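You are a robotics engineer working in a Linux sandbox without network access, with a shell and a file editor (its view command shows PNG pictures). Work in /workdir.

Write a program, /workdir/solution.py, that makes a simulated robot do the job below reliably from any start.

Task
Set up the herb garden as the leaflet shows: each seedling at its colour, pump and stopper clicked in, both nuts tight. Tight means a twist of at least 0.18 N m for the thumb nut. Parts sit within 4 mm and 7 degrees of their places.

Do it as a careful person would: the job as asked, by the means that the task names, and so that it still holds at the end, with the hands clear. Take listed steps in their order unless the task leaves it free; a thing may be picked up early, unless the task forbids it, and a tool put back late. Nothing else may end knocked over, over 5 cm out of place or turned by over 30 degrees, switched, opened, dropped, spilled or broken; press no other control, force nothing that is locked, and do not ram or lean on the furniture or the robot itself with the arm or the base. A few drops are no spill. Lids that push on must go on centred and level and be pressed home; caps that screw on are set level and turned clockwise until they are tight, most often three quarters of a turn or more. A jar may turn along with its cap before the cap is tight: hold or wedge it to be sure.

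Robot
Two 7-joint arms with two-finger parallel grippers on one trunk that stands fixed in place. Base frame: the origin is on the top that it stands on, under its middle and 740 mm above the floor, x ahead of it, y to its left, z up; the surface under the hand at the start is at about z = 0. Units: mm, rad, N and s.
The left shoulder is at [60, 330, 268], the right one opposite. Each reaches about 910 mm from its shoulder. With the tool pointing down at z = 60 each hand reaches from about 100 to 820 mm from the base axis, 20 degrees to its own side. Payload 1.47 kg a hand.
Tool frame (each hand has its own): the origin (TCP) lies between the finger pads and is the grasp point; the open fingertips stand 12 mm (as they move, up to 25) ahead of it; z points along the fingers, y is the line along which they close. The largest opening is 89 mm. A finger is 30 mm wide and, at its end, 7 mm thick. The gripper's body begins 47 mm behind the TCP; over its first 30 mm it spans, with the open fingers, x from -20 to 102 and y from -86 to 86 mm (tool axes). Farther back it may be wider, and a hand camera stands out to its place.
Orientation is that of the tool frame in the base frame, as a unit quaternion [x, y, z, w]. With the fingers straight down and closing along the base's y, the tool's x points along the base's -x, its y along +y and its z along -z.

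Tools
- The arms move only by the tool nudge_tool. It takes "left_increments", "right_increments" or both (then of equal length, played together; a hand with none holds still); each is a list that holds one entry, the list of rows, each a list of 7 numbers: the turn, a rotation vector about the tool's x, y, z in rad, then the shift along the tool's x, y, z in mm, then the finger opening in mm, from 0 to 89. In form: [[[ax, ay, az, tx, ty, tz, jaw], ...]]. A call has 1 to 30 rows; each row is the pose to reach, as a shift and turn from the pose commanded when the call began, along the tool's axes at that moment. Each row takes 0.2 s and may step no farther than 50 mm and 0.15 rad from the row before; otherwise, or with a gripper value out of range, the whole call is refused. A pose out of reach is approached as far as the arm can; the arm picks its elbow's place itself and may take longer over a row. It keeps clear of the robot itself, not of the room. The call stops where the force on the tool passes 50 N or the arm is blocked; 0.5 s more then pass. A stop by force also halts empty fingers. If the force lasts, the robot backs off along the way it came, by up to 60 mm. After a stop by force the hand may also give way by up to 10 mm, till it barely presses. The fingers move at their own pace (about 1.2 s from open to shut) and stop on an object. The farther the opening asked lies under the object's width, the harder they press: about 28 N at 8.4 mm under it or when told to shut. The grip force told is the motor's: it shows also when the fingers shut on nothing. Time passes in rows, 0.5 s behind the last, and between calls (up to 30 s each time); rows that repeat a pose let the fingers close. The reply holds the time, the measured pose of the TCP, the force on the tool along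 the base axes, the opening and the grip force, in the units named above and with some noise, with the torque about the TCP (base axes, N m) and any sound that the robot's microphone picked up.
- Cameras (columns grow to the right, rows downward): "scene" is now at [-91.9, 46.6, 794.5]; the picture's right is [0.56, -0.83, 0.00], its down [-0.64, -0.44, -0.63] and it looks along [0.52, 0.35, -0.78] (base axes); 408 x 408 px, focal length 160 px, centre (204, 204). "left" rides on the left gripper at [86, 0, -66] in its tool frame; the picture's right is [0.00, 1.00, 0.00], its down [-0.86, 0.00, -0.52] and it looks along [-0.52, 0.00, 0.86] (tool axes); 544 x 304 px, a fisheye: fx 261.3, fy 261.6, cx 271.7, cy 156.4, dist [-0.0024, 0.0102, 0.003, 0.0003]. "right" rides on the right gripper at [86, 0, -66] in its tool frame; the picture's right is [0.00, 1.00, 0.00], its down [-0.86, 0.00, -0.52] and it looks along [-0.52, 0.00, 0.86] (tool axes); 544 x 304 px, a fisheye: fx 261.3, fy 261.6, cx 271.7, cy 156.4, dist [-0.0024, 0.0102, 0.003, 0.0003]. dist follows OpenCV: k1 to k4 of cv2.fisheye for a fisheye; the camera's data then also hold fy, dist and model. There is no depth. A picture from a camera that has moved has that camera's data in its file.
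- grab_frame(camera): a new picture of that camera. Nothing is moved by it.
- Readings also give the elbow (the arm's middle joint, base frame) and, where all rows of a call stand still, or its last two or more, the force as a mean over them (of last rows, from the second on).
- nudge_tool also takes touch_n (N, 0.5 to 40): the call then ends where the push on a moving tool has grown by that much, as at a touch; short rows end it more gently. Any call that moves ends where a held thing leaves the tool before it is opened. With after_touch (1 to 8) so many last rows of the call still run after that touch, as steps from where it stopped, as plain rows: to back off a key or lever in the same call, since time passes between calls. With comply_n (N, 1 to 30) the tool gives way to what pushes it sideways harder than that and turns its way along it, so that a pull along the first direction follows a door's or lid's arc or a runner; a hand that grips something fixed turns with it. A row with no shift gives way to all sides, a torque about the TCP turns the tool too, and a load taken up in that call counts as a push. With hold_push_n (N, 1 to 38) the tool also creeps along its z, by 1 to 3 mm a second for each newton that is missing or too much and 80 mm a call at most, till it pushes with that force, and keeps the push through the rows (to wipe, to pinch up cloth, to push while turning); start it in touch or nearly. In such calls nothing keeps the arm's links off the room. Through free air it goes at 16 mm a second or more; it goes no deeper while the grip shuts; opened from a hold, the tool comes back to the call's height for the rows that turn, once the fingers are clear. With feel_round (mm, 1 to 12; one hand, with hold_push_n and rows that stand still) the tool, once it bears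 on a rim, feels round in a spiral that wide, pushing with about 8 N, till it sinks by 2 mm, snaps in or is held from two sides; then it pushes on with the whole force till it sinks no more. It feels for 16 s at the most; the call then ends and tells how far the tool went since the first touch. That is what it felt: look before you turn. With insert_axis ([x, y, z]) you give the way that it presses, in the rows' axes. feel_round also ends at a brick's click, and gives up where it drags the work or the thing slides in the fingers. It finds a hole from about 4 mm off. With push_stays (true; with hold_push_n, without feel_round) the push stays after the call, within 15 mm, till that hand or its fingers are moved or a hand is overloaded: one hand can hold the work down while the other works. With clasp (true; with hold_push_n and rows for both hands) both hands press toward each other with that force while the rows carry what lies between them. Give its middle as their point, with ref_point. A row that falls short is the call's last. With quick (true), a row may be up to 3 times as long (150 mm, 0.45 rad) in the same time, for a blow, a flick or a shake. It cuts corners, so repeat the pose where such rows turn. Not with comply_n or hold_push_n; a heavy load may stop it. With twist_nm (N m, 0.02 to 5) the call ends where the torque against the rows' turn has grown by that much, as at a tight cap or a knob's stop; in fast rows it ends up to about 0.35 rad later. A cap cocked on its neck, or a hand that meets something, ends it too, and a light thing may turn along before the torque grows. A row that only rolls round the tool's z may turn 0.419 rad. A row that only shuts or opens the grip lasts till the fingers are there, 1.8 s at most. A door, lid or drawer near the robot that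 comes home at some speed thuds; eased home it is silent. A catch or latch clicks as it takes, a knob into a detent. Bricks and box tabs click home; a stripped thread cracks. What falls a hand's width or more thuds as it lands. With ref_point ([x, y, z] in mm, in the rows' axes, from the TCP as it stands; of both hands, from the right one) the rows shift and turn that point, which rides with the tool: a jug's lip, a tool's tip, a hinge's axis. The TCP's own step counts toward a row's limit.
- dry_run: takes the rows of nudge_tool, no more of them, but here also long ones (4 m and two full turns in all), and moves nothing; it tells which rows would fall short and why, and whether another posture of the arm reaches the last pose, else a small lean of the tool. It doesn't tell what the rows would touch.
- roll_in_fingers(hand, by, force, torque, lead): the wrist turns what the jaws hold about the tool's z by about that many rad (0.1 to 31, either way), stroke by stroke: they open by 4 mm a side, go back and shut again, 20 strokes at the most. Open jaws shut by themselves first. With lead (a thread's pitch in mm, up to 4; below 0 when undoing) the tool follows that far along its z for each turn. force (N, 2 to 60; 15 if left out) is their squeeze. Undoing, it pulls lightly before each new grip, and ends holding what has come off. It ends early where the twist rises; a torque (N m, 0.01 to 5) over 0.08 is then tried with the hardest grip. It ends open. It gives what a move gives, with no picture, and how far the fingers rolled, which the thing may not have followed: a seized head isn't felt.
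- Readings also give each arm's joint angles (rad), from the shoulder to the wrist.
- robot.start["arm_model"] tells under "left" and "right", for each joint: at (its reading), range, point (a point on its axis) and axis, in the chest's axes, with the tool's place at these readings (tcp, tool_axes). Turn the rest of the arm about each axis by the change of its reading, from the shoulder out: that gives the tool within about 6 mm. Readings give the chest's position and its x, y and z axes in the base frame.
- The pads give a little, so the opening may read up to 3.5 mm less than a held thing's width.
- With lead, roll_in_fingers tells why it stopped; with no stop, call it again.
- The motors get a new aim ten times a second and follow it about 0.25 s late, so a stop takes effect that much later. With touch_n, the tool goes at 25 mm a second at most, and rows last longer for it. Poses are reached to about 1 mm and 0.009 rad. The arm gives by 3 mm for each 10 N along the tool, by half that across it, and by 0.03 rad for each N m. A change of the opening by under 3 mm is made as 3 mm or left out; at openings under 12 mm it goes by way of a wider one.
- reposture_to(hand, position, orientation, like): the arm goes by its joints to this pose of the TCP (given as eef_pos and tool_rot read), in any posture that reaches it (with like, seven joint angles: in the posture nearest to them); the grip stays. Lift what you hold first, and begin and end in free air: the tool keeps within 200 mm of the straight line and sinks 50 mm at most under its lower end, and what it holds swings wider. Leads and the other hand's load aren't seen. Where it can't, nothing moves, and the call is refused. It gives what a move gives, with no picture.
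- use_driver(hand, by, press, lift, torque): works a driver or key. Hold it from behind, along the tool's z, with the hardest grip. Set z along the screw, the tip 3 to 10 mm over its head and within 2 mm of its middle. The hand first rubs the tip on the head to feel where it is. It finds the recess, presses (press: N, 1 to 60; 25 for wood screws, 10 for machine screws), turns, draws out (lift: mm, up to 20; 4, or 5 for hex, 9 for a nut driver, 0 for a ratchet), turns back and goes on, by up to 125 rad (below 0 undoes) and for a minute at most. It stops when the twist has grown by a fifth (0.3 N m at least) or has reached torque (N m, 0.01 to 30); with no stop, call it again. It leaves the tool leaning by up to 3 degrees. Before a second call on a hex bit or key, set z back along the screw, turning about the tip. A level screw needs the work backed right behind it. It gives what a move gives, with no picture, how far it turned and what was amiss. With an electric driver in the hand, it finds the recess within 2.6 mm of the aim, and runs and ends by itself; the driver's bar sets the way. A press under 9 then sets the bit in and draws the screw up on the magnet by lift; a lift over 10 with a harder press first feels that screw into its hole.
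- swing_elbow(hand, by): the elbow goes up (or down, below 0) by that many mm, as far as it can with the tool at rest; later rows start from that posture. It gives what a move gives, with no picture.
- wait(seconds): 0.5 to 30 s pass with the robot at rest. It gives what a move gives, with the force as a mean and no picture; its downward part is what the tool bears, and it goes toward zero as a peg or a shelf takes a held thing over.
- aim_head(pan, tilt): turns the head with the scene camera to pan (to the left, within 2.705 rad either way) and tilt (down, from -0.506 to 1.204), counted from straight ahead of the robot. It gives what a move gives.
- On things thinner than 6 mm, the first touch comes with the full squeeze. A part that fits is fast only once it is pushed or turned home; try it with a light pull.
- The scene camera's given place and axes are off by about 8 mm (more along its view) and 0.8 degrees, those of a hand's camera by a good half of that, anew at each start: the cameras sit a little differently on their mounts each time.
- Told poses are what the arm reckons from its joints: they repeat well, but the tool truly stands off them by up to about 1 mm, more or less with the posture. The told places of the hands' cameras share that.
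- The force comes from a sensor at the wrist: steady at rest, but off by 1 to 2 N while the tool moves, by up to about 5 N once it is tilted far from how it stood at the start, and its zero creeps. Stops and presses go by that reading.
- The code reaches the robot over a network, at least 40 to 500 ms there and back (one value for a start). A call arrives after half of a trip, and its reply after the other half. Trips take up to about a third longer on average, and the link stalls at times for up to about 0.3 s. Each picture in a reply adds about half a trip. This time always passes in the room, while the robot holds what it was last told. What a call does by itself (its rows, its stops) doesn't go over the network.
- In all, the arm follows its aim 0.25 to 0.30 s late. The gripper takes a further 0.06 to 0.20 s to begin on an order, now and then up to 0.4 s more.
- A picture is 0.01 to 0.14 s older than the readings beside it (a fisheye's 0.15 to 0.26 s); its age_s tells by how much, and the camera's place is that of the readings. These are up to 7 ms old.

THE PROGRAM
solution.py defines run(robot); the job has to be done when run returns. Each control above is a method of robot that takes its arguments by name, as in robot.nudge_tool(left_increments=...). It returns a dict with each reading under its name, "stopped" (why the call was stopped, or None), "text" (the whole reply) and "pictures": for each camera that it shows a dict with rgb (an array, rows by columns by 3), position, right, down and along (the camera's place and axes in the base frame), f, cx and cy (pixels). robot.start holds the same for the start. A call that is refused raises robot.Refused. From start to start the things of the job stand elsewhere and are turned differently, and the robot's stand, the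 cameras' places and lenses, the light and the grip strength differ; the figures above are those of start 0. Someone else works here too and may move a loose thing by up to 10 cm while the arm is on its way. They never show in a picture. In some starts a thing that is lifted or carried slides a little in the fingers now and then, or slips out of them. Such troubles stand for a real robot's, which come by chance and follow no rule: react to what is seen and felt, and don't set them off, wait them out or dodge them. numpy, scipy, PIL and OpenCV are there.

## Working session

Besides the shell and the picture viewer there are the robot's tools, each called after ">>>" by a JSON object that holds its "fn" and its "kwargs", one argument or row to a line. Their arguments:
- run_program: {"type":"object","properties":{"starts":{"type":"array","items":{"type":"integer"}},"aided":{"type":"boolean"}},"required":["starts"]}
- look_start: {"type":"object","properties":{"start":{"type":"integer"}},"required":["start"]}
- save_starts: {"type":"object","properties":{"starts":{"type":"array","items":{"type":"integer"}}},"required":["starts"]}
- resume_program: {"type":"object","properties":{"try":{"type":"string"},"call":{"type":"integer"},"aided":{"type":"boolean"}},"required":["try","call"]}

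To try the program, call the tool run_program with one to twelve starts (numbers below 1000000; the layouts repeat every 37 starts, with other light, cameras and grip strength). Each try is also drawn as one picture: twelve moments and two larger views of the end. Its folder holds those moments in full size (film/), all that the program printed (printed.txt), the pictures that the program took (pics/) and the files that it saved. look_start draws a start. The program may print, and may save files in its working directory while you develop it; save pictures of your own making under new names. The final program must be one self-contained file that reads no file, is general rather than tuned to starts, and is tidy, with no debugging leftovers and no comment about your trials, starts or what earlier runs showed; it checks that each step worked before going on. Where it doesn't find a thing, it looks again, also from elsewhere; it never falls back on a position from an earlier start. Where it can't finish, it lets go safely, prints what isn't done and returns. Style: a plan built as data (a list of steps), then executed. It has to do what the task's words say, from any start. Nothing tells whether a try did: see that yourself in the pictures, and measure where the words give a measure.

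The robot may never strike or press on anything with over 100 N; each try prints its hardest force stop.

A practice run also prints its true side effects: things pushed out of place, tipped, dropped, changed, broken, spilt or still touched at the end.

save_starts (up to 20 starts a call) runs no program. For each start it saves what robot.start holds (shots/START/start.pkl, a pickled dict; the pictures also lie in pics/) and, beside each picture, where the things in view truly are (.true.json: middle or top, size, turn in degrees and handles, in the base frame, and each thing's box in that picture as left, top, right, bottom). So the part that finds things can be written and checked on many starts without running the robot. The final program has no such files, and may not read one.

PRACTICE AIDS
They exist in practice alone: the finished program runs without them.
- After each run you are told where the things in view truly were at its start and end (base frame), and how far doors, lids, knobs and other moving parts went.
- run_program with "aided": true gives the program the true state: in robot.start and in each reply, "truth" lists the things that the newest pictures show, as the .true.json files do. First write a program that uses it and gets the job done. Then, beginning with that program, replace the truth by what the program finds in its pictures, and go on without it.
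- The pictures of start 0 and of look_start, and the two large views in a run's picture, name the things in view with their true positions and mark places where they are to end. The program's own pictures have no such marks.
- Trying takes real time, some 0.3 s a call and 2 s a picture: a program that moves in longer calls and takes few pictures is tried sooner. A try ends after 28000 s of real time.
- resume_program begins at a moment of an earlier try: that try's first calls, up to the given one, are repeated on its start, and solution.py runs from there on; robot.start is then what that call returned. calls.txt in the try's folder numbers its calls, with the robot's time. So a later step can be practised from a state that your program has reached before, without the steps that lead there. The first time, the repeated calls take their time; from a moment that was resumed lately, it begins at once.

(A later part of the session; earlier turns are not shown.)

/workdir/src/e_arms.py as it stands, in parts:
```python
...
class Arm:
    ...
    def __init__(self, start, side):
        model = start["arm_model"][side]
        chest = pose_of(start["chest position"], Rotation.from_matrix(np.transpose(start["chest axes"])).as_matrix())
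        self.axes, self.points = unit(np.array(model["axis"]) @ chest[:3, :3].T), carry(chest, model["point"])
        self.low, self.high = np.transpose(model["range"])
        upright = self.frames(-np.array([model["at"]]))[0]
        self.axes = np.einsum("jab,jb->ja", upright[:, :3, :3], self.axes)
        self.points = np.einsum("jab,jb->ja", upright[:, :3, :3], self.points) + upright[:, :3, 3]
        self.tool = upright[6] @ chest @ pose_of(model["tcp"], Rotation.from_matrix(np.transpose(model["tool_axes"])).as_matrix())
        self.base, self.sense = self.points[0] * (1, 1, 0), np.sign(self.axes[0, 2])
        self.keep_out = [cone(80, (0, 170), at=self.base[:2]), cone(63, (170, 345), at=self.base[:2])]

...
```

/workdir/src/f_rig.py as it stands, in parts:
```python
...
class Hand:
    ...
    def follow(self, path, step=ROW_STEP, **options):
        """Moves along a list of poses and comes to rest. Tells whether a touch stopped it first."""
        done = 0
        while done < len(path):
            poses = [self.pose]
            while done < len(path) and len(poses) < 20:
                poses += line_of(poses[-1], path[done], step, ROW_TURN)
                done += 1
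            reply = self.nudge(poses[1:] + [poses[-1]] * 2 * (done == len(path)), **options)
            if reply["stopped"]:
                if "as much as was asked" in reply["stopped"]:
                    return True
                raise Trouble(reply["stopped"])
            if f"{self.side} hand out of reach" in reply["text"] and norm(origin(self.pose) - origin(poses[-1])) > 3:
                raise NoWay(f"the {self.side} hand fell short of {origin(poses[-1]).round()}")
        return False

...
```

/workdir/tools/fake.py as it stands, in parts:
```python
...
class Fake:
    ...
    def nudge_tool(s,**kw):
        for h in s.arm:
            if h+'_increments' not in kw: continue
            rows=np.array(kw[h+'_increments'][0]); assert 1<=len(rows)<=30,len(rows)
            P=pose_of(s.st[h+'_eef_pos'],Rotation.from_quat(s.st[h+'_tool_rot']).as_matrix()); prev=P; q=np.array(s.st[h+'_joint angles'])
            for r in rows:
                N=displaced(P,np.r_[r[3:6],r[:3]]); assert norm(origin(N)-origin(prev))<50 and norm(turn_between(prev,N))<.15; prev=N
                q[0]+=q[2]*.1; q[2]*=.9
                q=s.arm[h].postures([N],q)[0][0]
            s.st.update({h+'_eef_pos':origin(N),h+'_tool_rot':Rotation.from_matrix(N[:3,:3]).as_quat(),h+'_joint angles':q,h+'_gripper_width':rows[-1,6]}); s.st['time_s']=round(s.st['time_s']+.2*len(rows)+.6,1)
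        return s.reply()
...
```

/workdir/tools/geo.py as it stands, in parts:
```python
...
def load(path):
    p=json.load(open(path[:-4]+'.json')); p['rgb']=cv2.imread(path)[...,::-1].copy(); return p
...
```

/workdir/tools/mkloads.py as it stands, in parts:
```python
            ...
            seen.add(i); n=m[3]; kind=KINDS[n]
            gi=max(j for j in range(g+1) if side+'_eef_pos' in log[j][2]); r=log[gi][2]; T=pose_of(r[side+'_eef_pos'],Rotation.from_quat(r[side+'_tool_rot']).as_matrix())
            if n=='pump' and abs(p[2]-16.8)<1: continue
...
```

```bash
cd /workdir; cat tools/n.sh; cat tools/dev.py | head -60; tools/n.sh 030_start27 | head -120
```

```text
#!/bin/bash
# n.sh RUN [grep args]
r=$1; shift
sed -E "s/.(left|right) joints allow a turn about the tool's z of.: /T/; s/; the commanded pose is now the measured one//; s/ sp\[.*//; s/'stopped': 'stopped in row [0-9]+ \((left|right) hand\): //; s/'the (left|right) tool went since the first touch'/went/; s/it sank and bears again, or is held from two sides/SANK/; s/\[-?0.0 -?0.0 -?0.0\]//g" /workdir/runs/$r/notes.txt | cut -c1-210 | if [ $# -gt 0 ]; then grep "$@"; else cat; fi
import glob,sys,pickle,json,os
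for _f in sorted(glob.glob('/workdir/src/*.py')): exec(compile(open(_f).read(),_f,'exec'))
np.set_printoptions(suppress=True,precision=2,linewidth=200)
CAM_AT=None
def loadpic(path):
    p=json.load(open(path[:-4]+'.json')); p['rgb']=cv2.imread(path)[...,::-1].copy(); return p
def mount_of():
    return pose_of((86,0,-66),np.array([[0,1,0],[-0.8559,0,-0.5171],[-0.5171,0,0.8559]]).T)
def loadview(path,mount,opening=89):
    p=loadpic(path); v=View(p,mount=mount); v.tool=v.told@inverse(mount_of()); v.screens=[(finger_pieces(opening),v.tool)]; return v
def draw(view,items,scale=3,crop=True,gamma=0.7,others=(),pad=15):
    im=cv2.resize((255*(np.clip(view.rgb,0,255)/255)**gamma).astype(np.uint8)[...,::-1],None,fx=scale,fy=scale,interpolation=cv2.INTER_CUBIC); allp=[]
    for pieces,pose in items:
        e=visible_edges(pieces,pose,view,others)
        if not len(e.points): continue
        px,n=e.seen(view,pose); f,_,t=find_edges(view,e,pose,2); allp.append(px)
        for a,b,w in zip(px,f,t):
            good=w*np.exp(-.5*norm(a-b)**2)>0.4
            cv2.circle(im,tuple(np.int32((a+0.5)*scale*16-8)),16,(255,255,0) if good else (0,0,255),-1,cv2.LINE_AA,4)
    if crop and allp:
        a=np.vstack(allp); lo=np.maximum(a.min(0)-pad,0)*scale; hi=(a.max(0)+pad)*scale
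        im=im[int(lo[1]):int(hi[1]),int(lo[0]):int(hi[0])]
    return im
def sheet(ims,path='/workdir/pics/m.png',W=1800):
    rows=[];cur=[];w=0
    for im in ims:
        im=im[:,:W]
        if w+im.shape[1]>W: rows.append(cur);cur=[];w=0
        cur.append(im);w+=im.shape[1]+2
    rows.append(cur); out=[]
    for r in rows:
        H=max(i.shape[0] for i in r); x=np.hstack([np.pad(i,((0,H-i.shape[0]+2),(0,2),(0,0))) for i in r]); out.append(np.pad(x,((0,0),(0,max(0,W+4-x.shape[1])),(0,0)))[:,:W+4])
    cv2.imwrite(path,np.vstack(out))
def say(n,f): print(n,origin(f.pose),'yaw %.2f lean %.2f q %.2f n %d'%(heading(f.pose)/DEG,lean(f.pose)/DEG,f.quality,f.count),f.spread*[1,1,1,57,57,57])
def loadlog(run):
    log=pickle.load(open(f'/workdir/runs/{run}/log.pkl','rb'))
    for n,kw,r in log:
        for p in r['pictures'].values(): p['rgb']=cv2.imdecode(np.frombuffer(p['rgb'],np.uint8),1)
    return log
def logviews(log):
    link=type('L',(),{})(); link.readings=dict(log[0][2]); hands={s:Hand(link,s) for s in('left','right')}; out=[]
    for s in hands: hands[s].view(log[0][2]['pictures'][s])
    for i,(n,kw,r) in enumerate(log):
        link.readings.update(r)
        if n=='grab_frame' and kw['camera'] in hands:
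            v=hands[kw['camera']].view(r['pictures'][kw['camera']]); v.side=kw['camera']; v.call=i; v.readings=dict(link.readings); out.append(v)
    return out
def show(v,gamma=.75): return (255*(np.clip(v.rgb,0,255)/255)**gamma).astype(np.uint8)[...,::-1].copy()
NAMES={'tank':'tank','planting deck':'deck','grow lamp':'lamp','post':'post','pump':'pump','stopper':'stopper','basket':'basket','nut':'nut','basil':'basil','thyme':'thyme','mint':'mint','sage':'sage'}
def truths(k):
    T_={}
    for f in glob.glob(f'/workdir/shots/{k%37}/pics/*.true.json'):
        j=json.load(open(f))
        for t in (j if isinstance(j,list) else j.get('things',[])): T_[t['name'],tuple(t['centre'])]=t
    out=[]
    for t in T_.values():
        for a,b in NAMES.items():
            if a in t['name']:
                c=np.array(t['centre']); P=standing(c,t['yaw']*DEG); h=KINDS[b].height
                if b=='pump' and t['tilt']>45: P=P@spin(y=-np.pi/2)
   0     0 STEP pump
   0     0 pick pump right c4.8 pitch 100 at [119.0 184.1 16.8]
   8    48 locate pump q0.88 n87 [0.0 -2.0 1.8][0.5 0.0 0.0] at [117.2 186.1 16.8] T[1.2 -2.9 0.2]t90
   8    48 locate stopper q0.81 n48 [-1.0 3.4 0.0][0.0 0.0 -3.4] at [213.6 184.6 0.0]
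   8    48 locate thyme q0.72 n119 [-3.4 2.2 -0.2] at [231.3 123.8 -0.0] T[1.7 -2.8 0.0]t0
  10    54 locate pump q0.77 n109 [0.0 0.5 0.1][0.5 0.0 0.0] at [117.7 186.1 16.8] T[0.9 -3.0 0.2]t90
  13    62 gripped right p[124.0 201.2 32.8] F[0.0 0.0 0.3] M[-0.03 0.02 0.00] w34.0 g24.5 off[0.4 -0.1 0.1] 
  22    78 load pump q0.74 n68 [0.1 -0.2 -1.2][-0.0 -0.3 0.0] T[0.4 -0.3 -1.2]t90
  22    78 load pump q0.90 n66 [-0.3 -0.3 -0.5][-0.0 -1.5 0.0] T[0.4 -0.3 -1.2]t90
  24    84 lowered right p[110.8 122.5 33.0] F[0.3 0.4 0.1] M[-0.07 0.01 -0.02] w33.7 g24.1 off[-0.0 0.7 -3.5] 
  27    90 pick pump right c5.3 pitch 40 at [99.7 132.9 16.8]
  33   108 locate pump q0.87 n82 [0.0 -0.4 -2.2] at [98.4 134.8 16.8] T[0.3 -1.5 0.2]t90
  33   108 locate basket q0.93 n80 [-0.4 1.7 0.0] at [-6.3 123.8 0.0] T[-0.7 -1.8 0.5]t0
  35   114 locate pump q0.82 n111 [0.0 0.1 0.5][-0.3 0.0 -0.0] at [98.7 134.4 16.8] T[0.1 -1.0 0.2]t90
  38   122 gripped right p[118.4 114.3 34.0] F[0.0 0.5 0.0] M[-0.03 0.01 0.03] w33.7 g26.0 off[-0.0 -0.2 0.1] 
  45   134 load pump q0.41 n102 [-2.1 0.1 -0.0] T[-1.1 -1.0 1.1]t0
  45   134 load pump q0.51 n101 [0.2 0.4 0.9][0.0 0.5 -0.0] T[-1.1 -1.0 1.1]t0
  46   138 lowered right p[152.9 5.6 52.4] F[0.8 0.0 0.6] M[-0.09 0.00 -0.04] w33.7 g24.9 off[0.4 0.3 21.3] 
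  53   149 load pump q0.39 n55 [-1.5 0.6 0.0][0.0 0.1 -0.0] T[-0.9 -1.1 0.9]t0
  53   149 load pump q0.57 n58 [-4.3 0.7 -0.1][0.0 1.5 -0.0] T[-0.9 -1.1 0.9]t0
  57   157 lowered right p[124.0 101.6 33.4] F[-0.4 0.0 2.1] M[-0.33 -0.14 -0.03] w33.7 g25.3 off[-0.6 -0.1 2.3] 
  59   161 pick pump right c1.1 pitch 10 at [116.0 116.6 0.0]
  66   171 locate pump q0.85 n91 [-3.1 1.8 0.0] at [112.9 118.4 0.0] T[1.1 -1.4 0.0]t0
  66   171 locate stopper q0.85 n41 [-1.3 -0.5 0.0][0.0 0.0 5.4] at [213.0 183.4 0.0]
  66   171 locate thyme q0.66 n98 [-0.7 -1.4 0.2] at [230.6 122.4 0.2] T[2.4 -1.4 -0.2]t0
  66   171 locate basket q0.97 n48 [-1.1 -0.5 0.0] at [-7.4 123.3 0.0] T[0.4 -1.3 0.5]t0
  68   176 locate pump q0.80 n123 [0.0 -0.2 0.0] at [112.9 118.2 0.0] T[1.1 -1.2 0.0]t0
  71   184 gripped right p[111.5 120.2 44.2] F[0.5 0.1 -0.1] M[-0.03 0.02 -0.02] w33.7 g24.7 off[-0.3 0.0 -0.1] 
  79   199 load pump q0.41 n134 [-0.7 -0.4 0.0] T[-0.6 -0.1 -0.4]t1
  79   199 load pump q0.68 n137 [3.8 -0.0 -5.9][-0.0 -0.5 -0.0] T[-0.6 -0.1 -0.4]t1
  79   199 locate tank q0.72 n180 [-0.3 -1.3 -0.0][0.0 0.0 -0.1] at [239.5 395.9 0.0] T[-0.5 -0.9 0.0]t0
  81   203 load pump q0.41 n137 [-0.3 -0.2 0.0] T[-3.8 0.3 5.1]t0
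  81   203 load pump q0.54 n128 [-8.9 -0.6 4.8][0.0 8.2 -0.0] T[-3.8 0.3 5.1]t0
  81   203 locate tank q0.47 n166 [-0.7 0.7 0.0][0.0 0.0 -0.3] at [240.2 396.6 0.0] T[-1.2 -1.6 -0.0]t0
  85   210 lowered right p[239.5 277.9 57.7] F[0.2 0.1 0.3] M[-0.01 0.03 -0.01] w33.7 g25.0 off[-0.1 0.4 3.6] 
  86   212 press right p[239.5 278.5 57.6] F[0.0 0.4 3.1] M[0.02 0.08 -0.01] w33.7 g25.1 off[0.0 0.0 3.5] False
  87   213 press right p[239.8 278.9 57.5] F[-0.7 -3.0 9.0] M[-0.08 0.21 0.05] w33.7 g25.3 off[0.0 0.0 3.4] False
  88   214 press right p[240.0 279.5 57.6] F[-0.5 -4.1 12.9] M[-0.09 0.26 0.06] w33.7 g25.2 off[0.0 0.0 3.5] False
  89   216 press right p[240.2 279.8 57.5] F[-1.1 -5.4 18.1] M[-0.13 0.27 0.05] w33.7 g24.9 off[0.0 0.0 3.4] False
  90   217 press right p[240.2 279.9 57.5] F[-1.6 -5.3 21.5] M[-0.10 0.22 0.01] w33.7 g25.2 off[0.0 0.0 3.4] False
  91   218 press right p[240.3 280.2 57.2] F[-2.0 -5.5 24.9] M[-0.08 0.11 0.00] w33.7 g25.2 off[0.0 0.0 3.1] False
  92   219 press right p[240.3 280.3 57.0] F[-2.2 -8.0 30.3] M[-0.07 0.15 -0.01] w33.7 g25.4 off[0.0 0.0 2.9] False
  93   221 press right p[240.2 280.6 55.7] F[-2.0 -6.1 31.3] M[-0.01 0.14 -0.03] w33.7 g24.9 off[0.0 0.0 1.6] False
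  94   222 press right p[240.3 280.7 53.5] F[-1.7 -4.2 31.6] M[0.02 0.15 -0.03] w33.7 g25.7 off[0.0 0.0 -0.6] False
  95   223 press right p[240.1 278.9 47.4] F[-2.0 -4.8 29.9] M[0.05 -0.11 -0.03] w33.7 g24.9 off[0.0 0.0 -6.7] False
  96   225 press right p[239.8 278.6 44.5] F[-1.8 -5.9 31.3] M[0.02 -0.19 0.01] w33.7 g25.9 off[0.0 0.0 -9.6] False
  97   227 eased right p[239.8 278.0 44.3] F[0.2 0.3 -0.9] M[-0.05 0.03 0.00] w33.7 g25.0 
  98   229 TROUBLE the pump does not click in
 100   231 load pump q0.28 n136 [0.8 -0.0 0.0][0.0 -0.1 -0.0] T[-0.8 0.7 17.4]t11
 100   231 load pump q0.33 n141 [2.6 -0.2 -1.5][0.0 -7.9 -0.0] T[-0.8 0.7 17.4]t11
 100   231 locate tank q0.71 n175 [0.3 -0.8 0.0][0.0 0.0 0.3] at [239.4 396.3 0.0] T[-0.4 -1.3 -0.0]t0
 102   235 load pump q0.16 n138 [0.8 0.1 0.0][-0.0 -0.1 0.0] T[-0.6 0.2 18.0]t12
 102   235 load pump q0.26 n147 [7.1 0.2 -1.1][-0.0 -16.1 0.1] T[-0.6 0.2 18.0]t12
 102   235 locate tank q0.51 n163 [-0.4 1.1 0.0][0.0 0.0 -0.3] at [240.4 396.7 0.0] T[-1.4 -1.7 -0.0]t0
 105   242 lowered right p[239.9 277.5 48.3] F[0.1 0.2 -0.9] M[-0.04 0.02 -0.01] w33.7 g25.3 off[0.1 -0.1 -5.8] 
 106   243 press right p[239.6 277.5 44.9] F[0.1 0.1 -0.8] M[-0.03 0.04 0.00] w33.7 g25.2 off[0.0 0.0 -9.2] False
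 107   245 eased right p[239.7 277.5 44.8] F[0.1 0.2 -0.9] M[-0.03 0.03 0.00] w33.7 g25.3 
 108   247 TROUBLE the pump does not click in
 115   260 load pump q0.21 n138 [-1.5 0.3 -0.0][-0.0 0.1 -0.0] T[-2.2 -0.7 18.3]t12
 115   260 load pump q0.33 n152 [2.9 0.4 -0.6][0.0 -16.3 0.1] T[-2.2 -0.7 18.3]t12
 119   269 lowered right p[116.5 115.9 47.3] F[0.3 0.2 -1.1] M[-0.05 0.05 -0.01] w33.7 g25.0 off[0.1 0.1 -5.8] 
 122   275 pick pump right c1.1 pitch 10 at [116.0 116.6 0.0]
 125   278 locate pump q0.87 n90 [-5.6 9.7 0.0] at [110.4 126.3 0.0] T[1.6 -1.3 0.0]t0
 125   278 locate stopper q0.85 n40 [-0.1 -0.2 -0.0][0.0 0.0 -0.1] at [213.1 183.1 -0.0]
 125   278 locate thyme q0.64 n98 [-0.2 -0.6 -0.4] at [230.4 121.7 -0.2] T[2.6 -0.7 0.2]t0
 125   278 locate basket q0.97 n46 [0.1 -0.2 0.0] at [-7.3 123.2 0.0] T[0.3 -1.2 0.5]t0
 127   284 locate pump q0.77 n123 [-0.3 0.2 0.0] at [110.2 126.5 0.0] T[1.8 -1.5 0.0]t0
 130   291 gripped right p[108.5 128.0 44.3] F[0.5 0.3 -0.5] M[-0.01 0.05 -0.02] w33.7 g25.3 off[-0.5 -0.5 0.0] 
 138   306 load pump q0.36 n133 [-1.4 -0.5 -0.0][-0.0 -0.3 0.0] T[-1.3 -0.1 -0.3]t1
 138   306 load pump q0.68 n136 [2.8 -0.5 -5.7][-0.0 -0.6 0.0] T[-1.3 -0.1 -0.3]t1
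 138   306 locate tank q0.72 n179 [0.1 -1.1 0.0][0.0 0.0 0.2] at [239.3 396.6 0.0] T[-0.3 -1.6 -0.0]t0
 140   310 load pump q0.44 n136 [0.6 0.3 0.0] T[-3.0 0.4 5.8]t0
 140   310 load pump q0.49 n128 [-7.0 -0.3 -0.2][0.0 13.2 0.0] T[-3.0 0.4 5.8]t0
 140   310 locate tank q0.49 n164 [0.1 1.0 -0.0][0.0 0.0 -0.2] at [240.3 396.4 0.0] T[-1.3 -1.4 -0.0]t0
 145   319 lowered right p[241.0 277.3 57.6] F[0.3 -0.2 0.1] M[-0.01 0.07 0.01] w33.7 g25.1 off[0.7 0.7 3.5] 
 146   320 press right p[241.0 277.2 57.5] F[0.5 -1.3 3.9] M[-0.02 0.10 0.01] w33.7 g24.5 off[0.0 0.0 3.4] False
 147   322 press right p[241.0 278.3 57.5] F[-0.3 -2.9 9.1] M[0.00 0.18 0.05] w33.7 g24.7 off[0.0 0.0 3.4] False
 148   323 press right p[241.1 278.8 57.5] F[0.1 -4.0 12.8] M[-0.05 0.20 0.04] w33.7 g25.1 off[0.0 0.0 3.4] False
 149   324 press right p[241.4 279.1 57.2] F[-2.2 -6.2 20.2] M[-0.14 0.02 -0.03] w33.7 g25.3 off[0.0 0.0 3.1] False
 150   325 press right p[241.5 279.5 57.0] F[-1.3 -4.9 21.2] M[-0.02 0.27 0.06] w33.7 g24.8 off[0.0 0.0 2.9] False
 151   327 press right p[241.6 279.6 56.9] F[-1.8 -5.1 24.9] M[-0.05 0.04 0.01] w33.7 g25.5 off[0.0 0.0 2.8] False
 152   328 press right p[241.5 280.5 56.7] F[-1.4 -6.2 29.4] M[-0.05 0.19 0.03] w33.7 g24.9 off[0.0 0.0 2.6] False
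 153   329 press right p[241.9 280.5 55.7] F[-1.5 -5.9 31.5] M[0.04 0.19 0.03] w33.7 g25.5 off[0.0 0.0 1.6] False
 154   330 press right p[241.3 279.9 52.4] F[-1.6 -3.6 30.7] M[0.05 0.03 0.00] w33.7 g26.1 off[0.0 0.0 -1.7] False
 155   332 press right p[241.4 280.3 50.0] F[-1.8 -4.3 31.8] M[0.03 -0.01 0.01] w33.7 g25.3 off[0.0 0.0 -4.1] False
 156   333 press right p[241.4 280.0 47.1] F[-1.7 -2.8 32.1] M[0.09 -0.11 0.02] w33.7 g25.3 off[0.0 0.0 -7.0] False
 157   334 press right p[240.8 280.0 43.8] F[-0.9 -1.8 32.2] M[0.09 -0.18 0.00] w33.7 g26.0 off[0.0 0.0 -10.3] False
 158   337 eased right p[240.3 279.6 43.6] F[0.0 -0.6 0.2] M[0.00 0.07 0.00] w33.7 g25.1 
 159   339 TROUBLE the pump does not click in
 161   341 load pump q0.23 n137 [0.8 0.1 0.0][-0.0 -0.1 -0.0] T[-0.9 0.2 19.0]t7
 161   341 load pump q0.28 n140 [2.8 0.1 -4.0][-0.0 -5.4 -0.0] T[-0.9 0.2 19.0]t7
 161   341 locate tank q0.73 n175 [0.1 -0.9 0.0][0.0 0.0 0.2] at [239.4 396.3 0.0] T[-0.4 -1.3 -0.0]t0
 163   345 load pump q0.13 n136 [0.1 -0.1 0.0] T[-0.6 0.6 19.2]t7
 163   345 load pump q0.30 n139 [-6.0 0.1 -16.8][0.0 1.2 -0.0] T[-0.6 0.6 19.2]t7
 163   345 locate tank q0.50 n164 [0.0 -0.3 0.0][0.0 0.0 0.3] at [239.0 396.3 0.0] T[-0.0 -1.3 -0.0]t0
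 168   355 lowered right p[239.9 276.3 47.8] F[0.4 0.1 -1.1] M[-0.01 0.07 0.00] w33.7 g24.9 off[-0.2 -0.2 -6.3] 
 169   356 press right p[240.0 276.6 44.7] F[0.2 0.0 -0.9] M[0.00 0.04 0.00] w33.7 g24.8 off[0.0 0.0 -9.4] False
 170   357 eased right p[240.7 277.0 44.4] F[0.1 -0.1 -1.1] M[0.03 0.03 -0.01] w33.7 g24.6 
 171   360 TROUBLE the pump does not click in
 178   372 load pump q0.15 n137 [0.8 0.3 0.0][-0.0 -0.1 -0.0] T[-2.0 -0.1 19.8]t7
 178   372 load pump q0.42 n152 [7.8 0.8 -0.9][-0.0 -23.1 -0.1] T[-2.0 -0.1 19.8]t7
 180   378 TROUBLE the right hand fell short of [110. 128.  58.]
 181   378 TROUBLE reposture_to was refused: it found no way there; nothing moved
 182   378 TROUBLE reposture_to was refused: it found no way there; nothing moved
 183   378 TROUBLE reposture_to was refused: it found no way there; nothing moved
 184   378 TROUBLE reposture_to was refused: it found no way there; nothing moved
 185   378 TROUBLE reposture_to was refused: it found no way there; nothing moved
 186   378 TROUBLE reposture_to was refused: it found no way there; nothing moved
 187   378 TROUBLE reposture_to was refused: it found no way there; nothing moved
```

```bash
cd /workdir; sed -n 60,140p tools/dev.py; grep -n -i "refus" runs/030_start*/calls.txt | cut -c1-330 | awk 'NR%3==1' | head -30
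```

```text
                if b=='pump' and t['tilt']>45: P=P@spin(y=-np.pi/2)
                out.append((b,P@shift(z=-h/2),t))
    return out
def tri(*obs):
    A=np.zeros((3,3));b=np.zeros(3)
    for v,p in obs:
        r=v.rays(np.array(p,float)); M=np.eye(3)-np.outer(r,r); A+=M; b+=M@origin(v.pose)
    return np.linalg.solve(A,b)
def wallof(log):
    st=log[0][2]; p=st['pictures']; link=type('L',(),{})(); link.readings=dict(st)
    sc=View(p['scene'],gains=white_balance(p['scene']))
    return find_wall([sc]+[Hand(link,s).view(p[s]) for s in('left','right')]), sc.onto(sc.centre,0.)
def runviews(run):
    import base64
    log=loadlog(run); V=logviews(log); k=int(run.split('start')[1])
    f=[c for c in sorted(glob.glob(f'/workdir/runs/*_start{k}/cache.txt')) if c.split('/')[-2]<=run]
    if f:
        poses,mounts,spots=pickle.loads(base64.b64decode(list(eval('{'+open(f[-1]).read()+'}').values())[0]))
        for v in V: v.mount[:]=mounts[v.side=='right']
    return log,{v.call:v for v in V}
def crop(v,point,r=50,scale=3,gamma=.75):
    c=np.int32(v.project(np.array(point,float))); im=np.pad(show(v,gamma),((r,r),(r,r),(0,0))); c=np.clip(c,0,v.size-1)
    return cv2.resize(im[c[1]:c[1]+2*r,c[0]:c[0]+2*r],None,fx=scale,fy=scale,interpolation=cv2.INTER_CUBIC)
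def cached_bench(k):
    import base64
    exec(open('/workdir/tools/fake.py').read(),globals())
    f=sorted(glob.glob(f'/workdir/runs/*_start{k}/cache.txt'))[-1]
    poses,mounts,spots=pickle.loads(base64.b64decode(list(eval('{'+open(f).read()+'}').values())[0]))[:3]
    b=Bench(Fake(k%37)); b.unexplored=[]; b.spots=spots.astype(float)
    for t,p in zip(b.things,poses): t.pose=p
    return b
def loadsurvey(run):
    n,log=pickle.load(open(f'/workdir/surveys/{run}.pkl','rb'))
    for _,kw,r in log:
        for p in r['pictures'].values(): p['rgb']=cv2.imdecode(np.frombuffer(p['rgb'],np.uint8),1)
    V=logviews(log); return log,V[:n],V[n:]
```

```bash
cd /workdir; tail -22 runs/030_start27/calls.txt | cut -c1-330; for r in 21 23 31 32; do echo == $r; tools/n.sh 030_start$r -E "TROUBLE|STEP|pick|shove" | cut -c1-120; done
```

```text
159 339.4 s nudge_tool
160 340.9 s nudge_tool
161 341.0 s grab_frame
162 345.1 s nudge_tool
163 345.3 s grab_frame
164 347.0 s nudge_tool
165 348.4 s nudge_tool
166 349.8 s nudge_tool
167 351.1 s nudge_tool
168 354.7 s nudge_tool
169 356.0 s nudge_tool
170 357.3 s nudge_tool
171 359.6 s nudge_tool
172 361.9 s reposture_to
173 364.0 s nudge_tool
174 365.8 s reposture_to
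175 370.0 s reposture_to
176 371.2 s reposture_to
177 372.5 s nudge_tool
178 372.7 s grab_frame
179 376.0 s nudge_tool
180 378.5 s nudge_tool
== 21
   0     0 STEP pump
   0     0 pick pump right c5.5 pitch 50 at [181.2 -49.5 16.8]
  27    73 pick pump right c0.8 pitch 10 at [233.8 24.1 0.0]
  62   141 STEP deck
  75   168 pick deck left c1.9 pitch 10 at [404.5 543.8 13.3]
 104   230 STEP stopper
 104   230 pick stopper right c1.1 pitch 10 at [155.0 121.0 0.0]
 144   311 STEP basket
 144   311 pick basket right c0.4 pitch 10 at [135.5 59.7 0.0]
 171   370 STEP basket
 171   370 pick basket right c1.0 pitch 10 at [377.7 -74.2 0.0]
 198   427 STEP basket
 198   427 pick basket left c1.0 pitch 10 at [300.8 -244.7 0.0]
 200   433 TROUBLE the right hand fell short of [386. 258. 290.]
 200   433 pick basket left c1.1 pitch 10 at [300.8 -244.7 0.0]
 202   438 TROUBLE the right hand fell short of [386. 258. 290.]
 202   438 pick basket left c1.1 pitch 10 at [300.8 -244.7 0.0]
 204   443 TROUBLE the right hand fell short of [386. 258. 290.]
 204   443 pick basket right c1.1 pitch 10 at [172.1 196.6 0.0]
 207   450 TROUBLE the right hand fell short of [308. 303. 290.]
 207   450 pick basket right c1.1 pitch 10 at [172.1 196.6 0.0]
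 236   510 STEP basket
 236   510 pick basket right c0.6 pitch 10 at [300.8 -244.7 0.0]
 264   566 STEP basil
 264   566 pick basil right c1.1 pitch 10 at [383.3 -153.8 3.5]
 293   628 STEP thyme
 293   628 pick thyme left c1.1 pitch 10 at [112.8 -128.9 0.3]
 337   721 STEP mint
 337   721 pick mint right c0.9 pitch 0 at [437.2 -152.5 3.9]
 369   792 STEP sage
 369   792 pick sage left c0.9 pitch 0 at [200.0 -198.7 0.3]
 410   879 STEP post
 410   879 pick post left c0.0 pitch 0 at [197.2 662.4 6.0]
 442   948 STEP post
 442   948 pick post left c0.0 pitch 0 at [256.7 684.7 6.0]
 475  1018 STEP lamp
 493  1054 pick lamp right c0.0 pitch 0 at [467.7 242.7 12.2]
 520  1113 STEP nut
 520  1113 pick nut left c0.4 pitch 0 at [456.5 16.0 0.0]
 555  1186 pick nut left c0.1 pitch 0 at [317.5 426.2 216.0]
 568  1363 STEP nut
 568  1363 pick nut right c0.9 pitch 0 at [334.2 7.4 0.0]
 600  1429 pick nut right c0.1 pitch 0 at [296.5 99.4 216.0]
== 23
   0     0 STEP pump
   0     0 pick pump right c4.5 pitch 50 at [192.0 -125.5 16.8]
  27    70 pick pump right c0.8 pitch 10 at [240.0 51.6 0.0]
  59   127 STEP deck
  77   156 pick deck left c5.3 pitch 20 at [287.1 490.0 12.2]
 109   212 STEP stopper
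 109   212 pick stopper left c1.4 pitch 10 at [274.2 -22.1 0.0]
 139   263 STEP basket
 139   263 pick basket left c2.1 pitch 20 at [415.1 -97.2 0.0]
 167   316 STEP basket
 167   316 pick basket left c2.4 pitch 30 at [167.3 62.2 0.0]
 193   362 STEP basket
 193   362 pick basket right c1.8 pitch 10 at [258.4 -134.7 0.0]
 225   422 STEP basket
 225   422 pick basket right c0.2 pitch 0 at [536.2 -197.5 0.0]
 253   473 STEP basil
 253   473 pick basil left c2.6 pitch 20 at [352.2 -205.2 4.1]
 295   549 STEP thyme
 295   549 pick thyme left c3.2 pitch 30 at [146.1 -236.7 0.7]
 326   606 STEP mint
 326   606 pick mint right c1.5 pitch 10 at [347.6 -339.9 2.7]
 359   669 STEP sage
 359   669 pick sage right c0.9 pitch 0 at [456.8 -262.1 2.2]
 388   724 STEP post
 388   724 pick post left c0.7 pitch 0 at [404.5 619.5 6.0]
 426   798 STEP post
 426   798 pick post left c0.0 pitch 0 at [351.6 655.1 6.0]
 462   863 STEP lamp
 481   900 pick lamp right c4.4 pitch 12 at [442.6 200.1 9.9]
 500   938 TROUBLE the right hand fell short of [157. 204. 288.]
 501   939 TROUBLE the right hand fell short of [157. 204. 288.]
 523   981 pick lamp right c2.7 pitch 20 at [464.0 -460.5 0.0]
 542  1016 TROUBLE reposture_to was refused: it found no way there; nothing moved
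 544  1018 TROUBLE reposture_to was refused: it found no way there; nothing moved
 566  1060 pick lamp right c6.2 pitch 30 at [464.0 -460.5 0.0]
 585  1097 TROUBLE reposture_to was refused: it found no way there; nothing moved
 587  1099 TROUBLE reposture_to was refused: it found no way there; nothing moved
 607  1140 pick lamp right c7.3 pitch 40 at [464.0 -460.5 0.0]
 624  1176 TROUBLE reposture_to was refused: it found no way there; nothing moved
 626  1178 TROUBLE reposture_to was refused: it found no way there; nothing moved
 650  1222 pick lamp left c8.6 pitch 50 at [464.0 -460.5 0.0]
 691  1310 TROUBLE the lamp is not where it was
== 31
 172   450 STEP pump
 172   450 pick pump right c6.1 pitch 60 at [241.5 -39.6 16.8]
 192   530 pick pump right c0.9 pitch 10 at [164.2 -56.5 0.0]
 223   594 STEP deck
 236   620 pick deck left c2.0 pitch 10 at [290.5 546.1 13.7]
 266   682 STEP stopper
 266   682 pick stopper left c4.2 pitch 40 at [380.1 -37.0 0.0]
 296   740 STEP basket
 296   740 pick basket left c0.3 pitch 10 at [163.1 31.8 0.0]
 323   797 STEP basket
 323   797 pick basket right c1.0 pitch 10 at [596.3 -96.3 0.0]
 356   870 STEP basket
 356   870 pick basket right c1.2 pitch 10 at [134.0 172.7 0.0]
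 387   938 STEP basket
 387   938 pick basket left c0.9 pitch 10 at [193.6 -254.2 0.0]
 405   974 TROUBLE reposture_to was refused: it found no way there; nothing moved
 405   974 pick basket left c1.5 pitch 10 at [193.6 -254.2 0.0]
 408   979 TROUBLE reposture_to was refused: it found no way there; nothing moved
 408   979 pick basket left c1.9 pitch 20 at [193.6 -254.2 0.0]
 415   994 TROUBLE reposture_to was refused: it found no way there; nothing moved
 415   994 pick basket left c2.0 pitch 10 at [193.6 -254.2 0.0]
 421  1009 TROUBLE reposture_to was refused: it found no way there; nothing moved
 421  1009 pick basket right c2.5 pitch 20 at [193.6 -254.2 0.0]
 456  1081 STEP basil
 456  1081 pick basil left c1.0 pitch 10 at [374.9 16.0 1.0]
 494  1162 STEP thyme
 494  1162 pick thyme left c1.1 pitch 0 at [243.9 -157.8 1.5]
 524  1228 STEP mint
 524  1228 pick mint left c0.9 pitch 0 at [390.8 -252.2 0.9]
 553  1294 STEP sage
 553  1294 pick sage left c0.7 pitch 0 at [297.7 -155.6 4.8]
 581  1356 STEP post
 581  1356 pick post left c0.0 pitch 0 at [433.7 664.9 6.0]
 613  1426 STEP post
 613  1426 pick post left c0.0 pitch 0 at [375.5 691.2 6.0]
 646  1498 STEP lamp
 660  1532 pick lamp right c0.0 pitch 0 at [482.9 244.8 12.2]
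 692  1607 STEP nut
 692  1607 pick nut left c0.1 pitch 0 at [447.9 -69.2 0.0]
 726  1678 pick nut left c0.1 pitch 0 at [329.0 428.8 216.0]
 739  1853 STEP nut
 739  1853 pick nut left c0.3 pitch 0 at [462.5 -2.2 0.0]
 765  1907 pick nut right c0.1 pitch 0 at [330.2 98.3 216.0]
== 32
 126   260 STEP pump
 126   260 pick pump right c1.7 pitch 80 at [52.3 89.5 16.8]
 149   335 pick pump right c4.8 pitch 40 at [125.0 4.8 16.8]
 164   377 TROUBLE reposture_to was refused: it found no way there; nothing moved
 166   380 TROUBLE reposture_to was refused: it found no way there; nothing moved
 168   383 TROUBLE reposture_to was refused: it found no way there; nothing moved
 170   386 TROUBLE reposture_to was refused: it found no way there; nothing moved
 172   388 TROUBLE reposture_to was refused: it found no way there; nothing moved
 184   412 pick pump right c1.6 pitch 0 at [148.0 4.8 0.0]
 199   444 TROUBLE stopped (right hand): the held thing left the tool
 244   527 shove right p[59.6 -757.1 500.1] F[-0.3 0.8 0.2] M[-0.13 -0.05 -0.01] w49.6 g0.0 off[34.9 -838.2 469.9] pump 
 303   654 shove left p[59.2 756.2 501.0] F[0.5 0.4 -0.1] M[-0.06 0.07 0.01] w88.7 g0.0 off[-38.3 729.1 469.4] pump [-17
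 363   783 shove left p[59.2 756.7 500.6] F[0.5 0.1 -0.7] M[-0.02 0.07 -0.01] w88.7 g0.0 off[59.2 846.4 469.0] pump [76.
 416   895 pick pump left c2.7 pitch 80 at [133.1 -32.4 16.8]
 453   998 TROUBLE no hand can take the part to its place
 453   998 pick pump left c5.0 pitch 40 at [125.0 4.8 16.8]
 467  1036 TROUBLE reposture_to was refused: it found no way there; nothing moved
 469  1038 TROUBLE reposture_to was refused: it found no way there; nothing moved
 471  1041 TROUBLE reposture_to was refused: it found no way there; nothing moved
 482  1062 pick pump right c1.6 pitch 0 at [148.0 4.8 0.0]
 530  1171 STEP deck
 547  1201 pick deck left c4.5 pitch 20 at [280.2 557.8 14.1]
 576  1255 STEP stopper
 576  1255 pick stopper right c1.1 pitch 10 at [242.5 7.3 -0.0]
 614  1326 STEP basket
 614  1326 pick basket right c0.6 pitch 10 at [372.0 -260.9 0.0]
 621  1343 TROUBLE the basket is not where it was
 641  1377 pick basket right c0.6 pitch 10 at [324.6 40.9 0.0]
 669  1435 STEP basket
 669  1435 pick basket right c1.1 pitch 10 at [561.5 -77.5 0.0]
 671  1439 TROUBLE reposture_to was refused: it found no way there; nothing moved
 671  1439 pick basket right c1.1 pitch 10 at [247.8 -56.4 0.0]
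 673  1442 TROUBLE reposture_to was refused: it found no way there; nothing moved
 673  1442 pick basket right c1.2 pitch 10 at [561.5 -77.5 0.0]
 675  1445 TROUBLE reposture_to was refused: it found no way there; nothing moved
 675  1445 pick basket right c1.2 pitch 10 at [561.5 -77.5 0.0]
 677  1448 TROUBLE reposture_to was refused: it found no way there; nothing moved
 677  1448 pick basket right c1.2 pitch 10 at [345.6 -334.1 0.0]
 679  1451 TROUBLE reposture_to was refused: it found no way there; nothing moved
 679  1451 pick basket right c1.5 pitch 10 at [345.6 -334.1 0.0]
 681  1454 TROUBLE reposture_to was refused: it found no way there; nothing moved
 681  1454 pick basket right c1.5 pitch 10 at [247.8 -56.4 0.0]
 683  1457 TROUBLE reposture_to was refused: it found no way there; nothing moved
 683  1457 pick basket right c1.5 pitch 10 at [247.8 -56.4 0.0]
 685  1460 TROUBLE reposture_to was refused: it found no way there; nothing moved
 685  1460 pick basket right c1.7 pitch 10 at [561.5 -77.5 0.0]
 687  1463 TROUBLE reposture_to was refused: it found no way there; nothing moved
 687  1463 pick basket left c1.9 pitch 20 at [247.8 -56.4 0.0]
 724  1536 STEP basket
 724  1536 pick basket right c1.8 pitch 10 at [345.6 -334.1 0.0]
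 766  1617 STEP basket
 766  1617 pick basket right c0.9 pitch 0 at [561.5 -77.5 0.0]
 792  1669 STEP basil
 792  1669 pick basil left c1.7 pitch 20 at [152.7 -108.8 0.7]
 834  1751 STEP thyme
 834  1751 pick thyme left c3.6 pitch 30 at [98.5 -212.0 0.7]
 863  1808 STEP mint
 863  1808 pick mint right c1.0 pitch 0 at [387.3 -150.1 4.5]
 895  1873 STEP sage
 895  1873 pick sage right c1.2 pitch 10 at [281.1 -150.1 5.0]
 924  1932 STEP post
 924  1932 pick post left c0.2 pitch 0 at [240.4 660.0 6.0]
 960  2004 STEP post
 960  2004 pick post left c0.0 pitch 0 at [303.2 670.4 6.0]
 989  2063 STEP lamp
 997  2075 pick lamp left c1.1 pitch 10 at [410.4 205.7 11.9]
1025  2136 STEP nut
1025  2136 pick nut left c0.1 pitch 0 at [562.9 12.0 0.0]
1054  2192 pick nut left c0.1 pitch 0 at [253.3 444.3 216.0]
1067  2364 STEP nut
1067  2364 pick nut left c0.5 pitch 0 at [337.1 -73.5 0.0]
1095  2424 pick nut left c0.1 pitch 0 at [221.8 116.0 216.0]
```

```bash
cd /workdir; cat > /tmp/q.py <<'E'
import sys; sys.path.insert(0,'/workdir/tools')
from dev import *
for run in ('030_start21','030_start23','030_start27'):
    log=pickle.load(open(f'/workdir/runs/{run}/log.pkl','rb'))
    for i,(n,kw,r) in enumerate(log):
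        if 'out of reach' in r.get('text',''):
            t=r['text']; k=t.find('out of reach')
            print(run,i,n,t[max(0,k-60):k+330].replace('\n',' | '))
            for s in ('left','right'): print('   ',s,r[s+'_eef_pos'],r[s+'_joint angles'])
E
python3 /tmp/q.py
```

```text
030_start21 197 nudge_tool 189, -2.016] | right_elbow: [144.9, -109.0, 449.0] | right hand out of reach, approached as far as the arm can: row 6 (row 6: the arm would meet the other arm; short by 15.0 mm and 0.0 rad) | right joints allow a turn about the tool's z of: [0.0, -1.047] | chest position: [0.0, 0.1, 267.8] | chest axes: [[1.0, 0.0, 0.0], [0.0, 1.0, 0.0], [0.0, 0.0, 1.0]] | head pan, tilt: [0.442, 1.098]
    left [59.9, 756.7, 500.8] [-1.403, 0.002, -0.168, 1.23, 0.002, 1.908, -0.003]
    right [307.6, 302.9, 175.2] [1.185, 0.742, 0.084, 1.148, -0.194, 1.189, -2.016]
030_start21 200 nudge_tool 189, -2.016] | right_elbow: [145.2, -108.9, 448.0] | right hand out of reach, approached as far as the arm can: row 1 (row 1: the arm would meet the other arm; short by 23.0 mm and 0.0 rad) | right joints allow a turn about the tool's z of: [0.0, -1.047] | chest position: [0.0, 0.1, 267.8] | chest axes: [[1.0, 0.0, 0.0], [0.0, 1.0, 0.0], [0.0, 0.0, 1.0]] | head pan, tilt: [0.442, 1.098]
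    left [59.9, 756.7, 500.7] [-1.403, 0.002, -0.168, 1.232, 0.002, 1.908, -0.003]
    right [307.7, 302.9, 174.9] [1.185, 0.744, 0.084, 1.148, -0.194, 1.189, -2.016]
030_start21 202 nudge_tool 189, -2.016] | right_elbow: [145.2, -108.9, 448.0] | right hand out of reach, approached as far as the arm can: row 1 (row 1: the arm would meet the other arm; short by 23.0 mm and 0.0 rad) | right joints allow a turn about the tool's z of: [0.0, -1.047] | chest position: [0.0, 0.1, 267.8] | chest axes: [[1.0, 0.0, 0.0], [0.0, 1.0, 0.0], [0.0, 0.0, 1.0]] | head pan, tilt: [0.442, 1.098]
    left [59.9, 756.7, 500.7] [-1.403, 0.002, -0.168, 1.232, 0.002, 1.908, -0.003]
    right [307.7, 302.9, 174.9] [1.185, 0.744, 0.084, 1.148, -0.194, 1.189, -2.016]
030_start21 204 nudge_tool 189, -2.016] | right_elbow: [145.2, -108.9, 448.0] | right hand out of reach, approached as far as the arm can: row 1 (row 1: the arm would meet the other arm; short by 23.0 mm and 0.0 rad) | right joints allow a turn about the tool's z of: [0.0, -1.047] | chest position: [0.0, 0.1, 267.8] | chest axes: [[1.0, 0.0, 0.0], [0.0, 1.0, 0.0], [0.0, 0.0, 1.0]] | head pan, tilt: [0.442, 1.098]
    left [59.9, 756.7, 500.7] [-1.403, 0.002, -0.168, 1.232, 0.002, 1.908, -0.003]
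    right [307.7, 302.9, 174.9] [1.185, 0.744, 0.084, 1.148, -0.194, 1.189, -2.016]
030_start21 207 nudge_tool 189, -2.016] | right_elbow: [145.2, -108.9, 448.0] | right hand out of reach, approached as far as the arm can: row 1 (row 1: the arm would meet the other arm; short by 38.0 mm and 0.0 rad) | right joints allow a turn about the tool's z of: [0.0, -1.222] | chest position: [0.0, 0.1, 267.8] | chest axes: [[1.0, 0.0, 0.0], [0.0, 1.0, 0.0], [0.0, 0.0, 1.0]] | head pan, tilt: [0.442, 1.098]
    left [59.9, 756.7, 500.7] [-1.403, 0.002, -0.168, 1.232, 0.002, 1.908, -0.003]
    right [307.7, 302.9, 174.9] [1.185, 0.744, 0.084, 1.148, -0.194, 1.189, -2.016]
030_start23 500 nudge_tool 1.613, 1.309] | right_elbow: [95.0, -201.0, 534.0] | right hand out of reach, approached as far as the arm can: row 3 (row 3: the arm would meet the other arm; short by 38.0 mm and 0.0 rad) | right joints allow a turn about the tool's z of: [1.745, 0.0] | chest position: [-0.1, 0.0, 268.0] | chest axes: [[1.0, 0.0, 0.0], [0.0, 1.0, 0.0], [0.0, 0.0, 1.0]] | head pan, tilt: [0.29, 1.105]
    left [59.3, 757.1, 500.4] [-1.407, 0.0, -0.166, 1.234, 0.002, 1.906, 0.002]
    right [156.8, 203.9, 365.4] [1.3, 0.286, 0.017, 1.285, 0.162, 1.613, 1.309]
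030_start23 501 nudge_tool 1.614, 1.309] | right_elbow: [95.0, -201.0, 534.0] | right hand out of reach, approached as far as the arm can: row 1 (row 1: the arm would meet the other arm; short by 5.0 mm and 0.0 rad) | right joints allow a turn about the tool's z of: [1.745, 0.0] | chest position: [-0.1, 0.0, 268.0] | chest axes: [[1.0, 0.0, 0.0], [0.0, 1.0, 0.0], [0.0, 0.0, 1.0]] | head pan, tilt: [0.29, 1.105]
    left [59.3, 757.1, 500.5] [-1.407, 0.0, -0.166, 1.234, 0.002, 1.906, 0.002]
    right [156.9, 204.1, 365.5] [1.3, 0.288, 0.017, 1.283, 0.162, 1.614, 1.309]
030_start27 179 nudge_tool 1.272, 2.791] | right_elbow: [75.9, -146.9, 502.1] | right hand out of reach, approached as far as the arm can: row 12 (row 12: the arm would meet the other arm; short by 7.0 mm and 0.035 rad) | right joints allow a turn about the tool's z of: [0.349, -6.283] | chest position: [-0.0, -0.0, 267.8] | chest axes: [[1.0, 0.0, 0.0], [0.0, 1.0, 0.0], [0.0, 0.0, 1.0]] | head pan, tilt: [0.695, 1.107]
    left [59.5, 756.6, 500.8] [-1.428, 0.002, -0.145, 1.232, 0.0, 1.908, 0.002]
    right [111.1, 125.4, 75.0] [1.44, 0.489, 0.148, 1.833, -0.307, 1.272, 2.791]
```

```bash
cd /workdir; cat > /tmp/q.py <<'E'
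import sys; sys.path.insert(0,'/workdir/tools')
from dev import *
for run in ('030_start21',):
    log=pickle.load(open(f'/workdir/runs/{run}/log.pkl','rb'))
    print(log[0][2]['arm_model']['left']['range'])
    for i,(n,kw,r) in enumerate(log[:200]):
        if n=='reposture_to' and abs(kw['position'][1])>700:
            s=kw['hand']
            print(i,s,np.round(kw['position']),np.round(kw['like'],2),'->',np.round(r[s+'_joint angles'],2),r['time_s'],r['text'][:90].replace('\n','|'))
E
python3 /tmp/q.py
```

```text
[[-3.05433, 3.05433], [-2.02458, 2.05949], [-3.05433, 3.05433], [-0.05236, 3.15905], [-3.05433, 3.05433], [-1.65806, 3.10669], [-3.05433, 3.05433]]
4 left [ 60. 757. 501.] [-1.57  0.    0.    1.23  0.    1.91 -0.  ] -> [-1.41  0.   -0.17  1.23  0.    1.91 -0.  ] 20.5 time_s: 20.5|left_eef_pos: [60.1, 756.5, 500.7]|left_tool_rot: [0.707, 0.707, 0.001, 0.001
6 left [ 60. 757. 501.] [-2.79  0.    1.22  1.23 -0.    1.91 -0.  ] -> [-1.41  0.   -0.17  1.23  0.    1.91 -0.  ] 25.3 time_s: 25.3|left_eef_pos: [60.1, 756.5, 500.4]|left_tool_rot: [0.707, 0.707, 0.001, 0.001
16 left [ 60. 757. 501.] [-2.79  0.    1.22  1.23 -0.    1.91 -0.  ] -> [-1.41  0.   -0.17  1.23  0.    1.91 -0.  ] 50.2 time_s: 50.2|left_eef_pos: [60.0, 756.5, 500.4]|left_tool_rot: [0.707, 0.707, 0.001, 0.001
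29 left [ 60. 757. 501.] [-2.79  0.    1.22  1.23 -0.    1.91 -0.  ] -> [-1.41  0.   -0.17  1.23  0.    1.91 -0.  ] 77.5 time_s: 77.5|left_eef_pos: [60.0, 756.5, 500.3]|left_tool_rot: [0.707, 0.707, 0.001, 0.001
39 left [ 60. 757. 501.] [-2.79  0.    1.22  1.23 -0.    1.91 -0.  ] -> [-1.41  0.   -0.17  1.23  0.    1.91 -0.  ] 102.5 time_s: 102.5|left_eef_pos: [60.0, 756.5, 500.3]|left_tool_rot: [0.707, 0.707, 0.001, 0.00
65 right [  59. -757.  501.] [-1.57  0.    0.    1.23  0.    1.91 -0.  ] -> [-1.12 -0.01 -0.45  1.25 -0.    1.9   0.  ] 149.3 time_s: 149.3|left_eef_pos: [60.1, 756.5, 500.2]|left_tool_rot: [0.707, 0.707, 0.001, 0.00
67 right [  59. -757.  501.] [-2.79  0.    1.22  1.23  0.    1.91  0.  ] -> [-1.12 -0.   -0.45  1.24  0.    1.9  -0.  ] 154.4 time_s: 154.4|left_eef_pos: [59.8, 756.6, 500.2]|left_tool_rot: [0.707, 0.707, 0.001, 0.00
72 right [  59. -757.  501.] [-2.79  0.    1.22  1.23  0.    1.91  0.  ] -> [-1.12 -0.   -0.45  1.24  0.    1.9  -0.  ] 164.7 time_s: 164.7|left_eef_pos: [361.5, 335.8, 226.8]|left_tool_rot: [0.985, -0.173, 0.003, -0
77 right [  59. -757.  501.] [-2.79  0.    1.22  1.23  0.    1.91  0.  ] -> [-1.12 -0.   -0.45  1.24  0.    1.9  -0.  ] 174.0 time_s: 174.0|left_eef_pos: [295.9, 126.3, 225.9]|left_tool_rot: [-0.642, 0.767, 0.001, 0.
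88 right [  59. -757.  501.] [-2.79  0.    1.22  1.23  0.    1.91  0.  ] -> [-1.12 -0.   -0.45  1.24  0.    1.9  -0.  ] 199.6 time_s: 199.6|left_eef_pos: [408.3, 585.6, 96.1]|left_tool_rot: [0.995, -0.028, -0.091, 0.
107 left [ 60. 757. 501.] [-1.57  0.    0.    1.23  0.    1.91 -0.  ] -> [-1.4   0.   -0.17  1.23  0.    1.91 -0.  ] 237.4 time_s: 237.4|left_eef_pos: [59.7, 756.7, 500.7]|left_tool_rot: [0.708, 0.707, 0.001, 0.0]
109 left [ 60. 757. 501.] [-2.79  0.    1.22  1.23 -0.    1.91 -0.  ] -> [-1.4   0.   -0.17  1.23  0.    1.91 -0.  ] 242.2 time_s: 242.2|left_eef_pos: [59.7, 756.7, 500.8]|left_tool_rot: [0.708, 0.707, 0.001, 0.0]
124 left [ 60. 757. 501.] [-2.79  0.    1.22  1.23 -0.    1.91 -0.  ] -> [-1.4   0.   -0.17  1.23  0.    1.91 -0.  ] 274.2 time_s: 274.2|left_eef_pos: [59.9, 756.7, 500.8]|left_tool_rot: [0.708, 0.707, 0.001, 0.0]
146 left [ 60. 757. 501.] [-2.79  0.    1.22  1.23 -0.    1.91 -0.  ] -> [-1.4   0.   -0.17  1.23  0.    1.91 -0.  ] 319.3 time_s: 319.3|left_eef_pos: [59.9, 756.7, 500.8]|left_tool_rot: [0.708, 0.707, 0.001, 0.0]
156 left [ 60. 757. 501.] [-2.79  0.    1.22  1.23 -0.    1.91 -0.  ] -> [-1.4   0.   -0.17  1.23  0.    1.91 -0.  ] 342.6 time_s: 342.6|left_eef_pos: [59.9, 756.7, 500.8]|left_tool_rot: [0.708, 0.707, 0.001, 0.0]
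173 left [ 60. 757. 501.] [-2.79  0.    1.22  1.23 -0.    1.91 -0.  ] -> [-1.4   0.   -0.17  1.23  0.    1.91 -0.  ] 376.6 time_s: 376.6|left_eef_pos: [59.9, 756.7, 500.8]|left_tool_rot: [0.708, 0.707, 0.001, 0.0]
184 left [ 60. 757. 501.] [-2.79  0.    1.22  1.23 -0.    1.91 -0.  ] -> [-1.4   0.   -0.17  1.23  0.    1.91 -0.  ] 401.2 time_s: 401.2|left_eef_pos: [59.9, 756.7, 500.8]|left_tool_rot: [0.708, 0.707, 0.001, 0.0]
```

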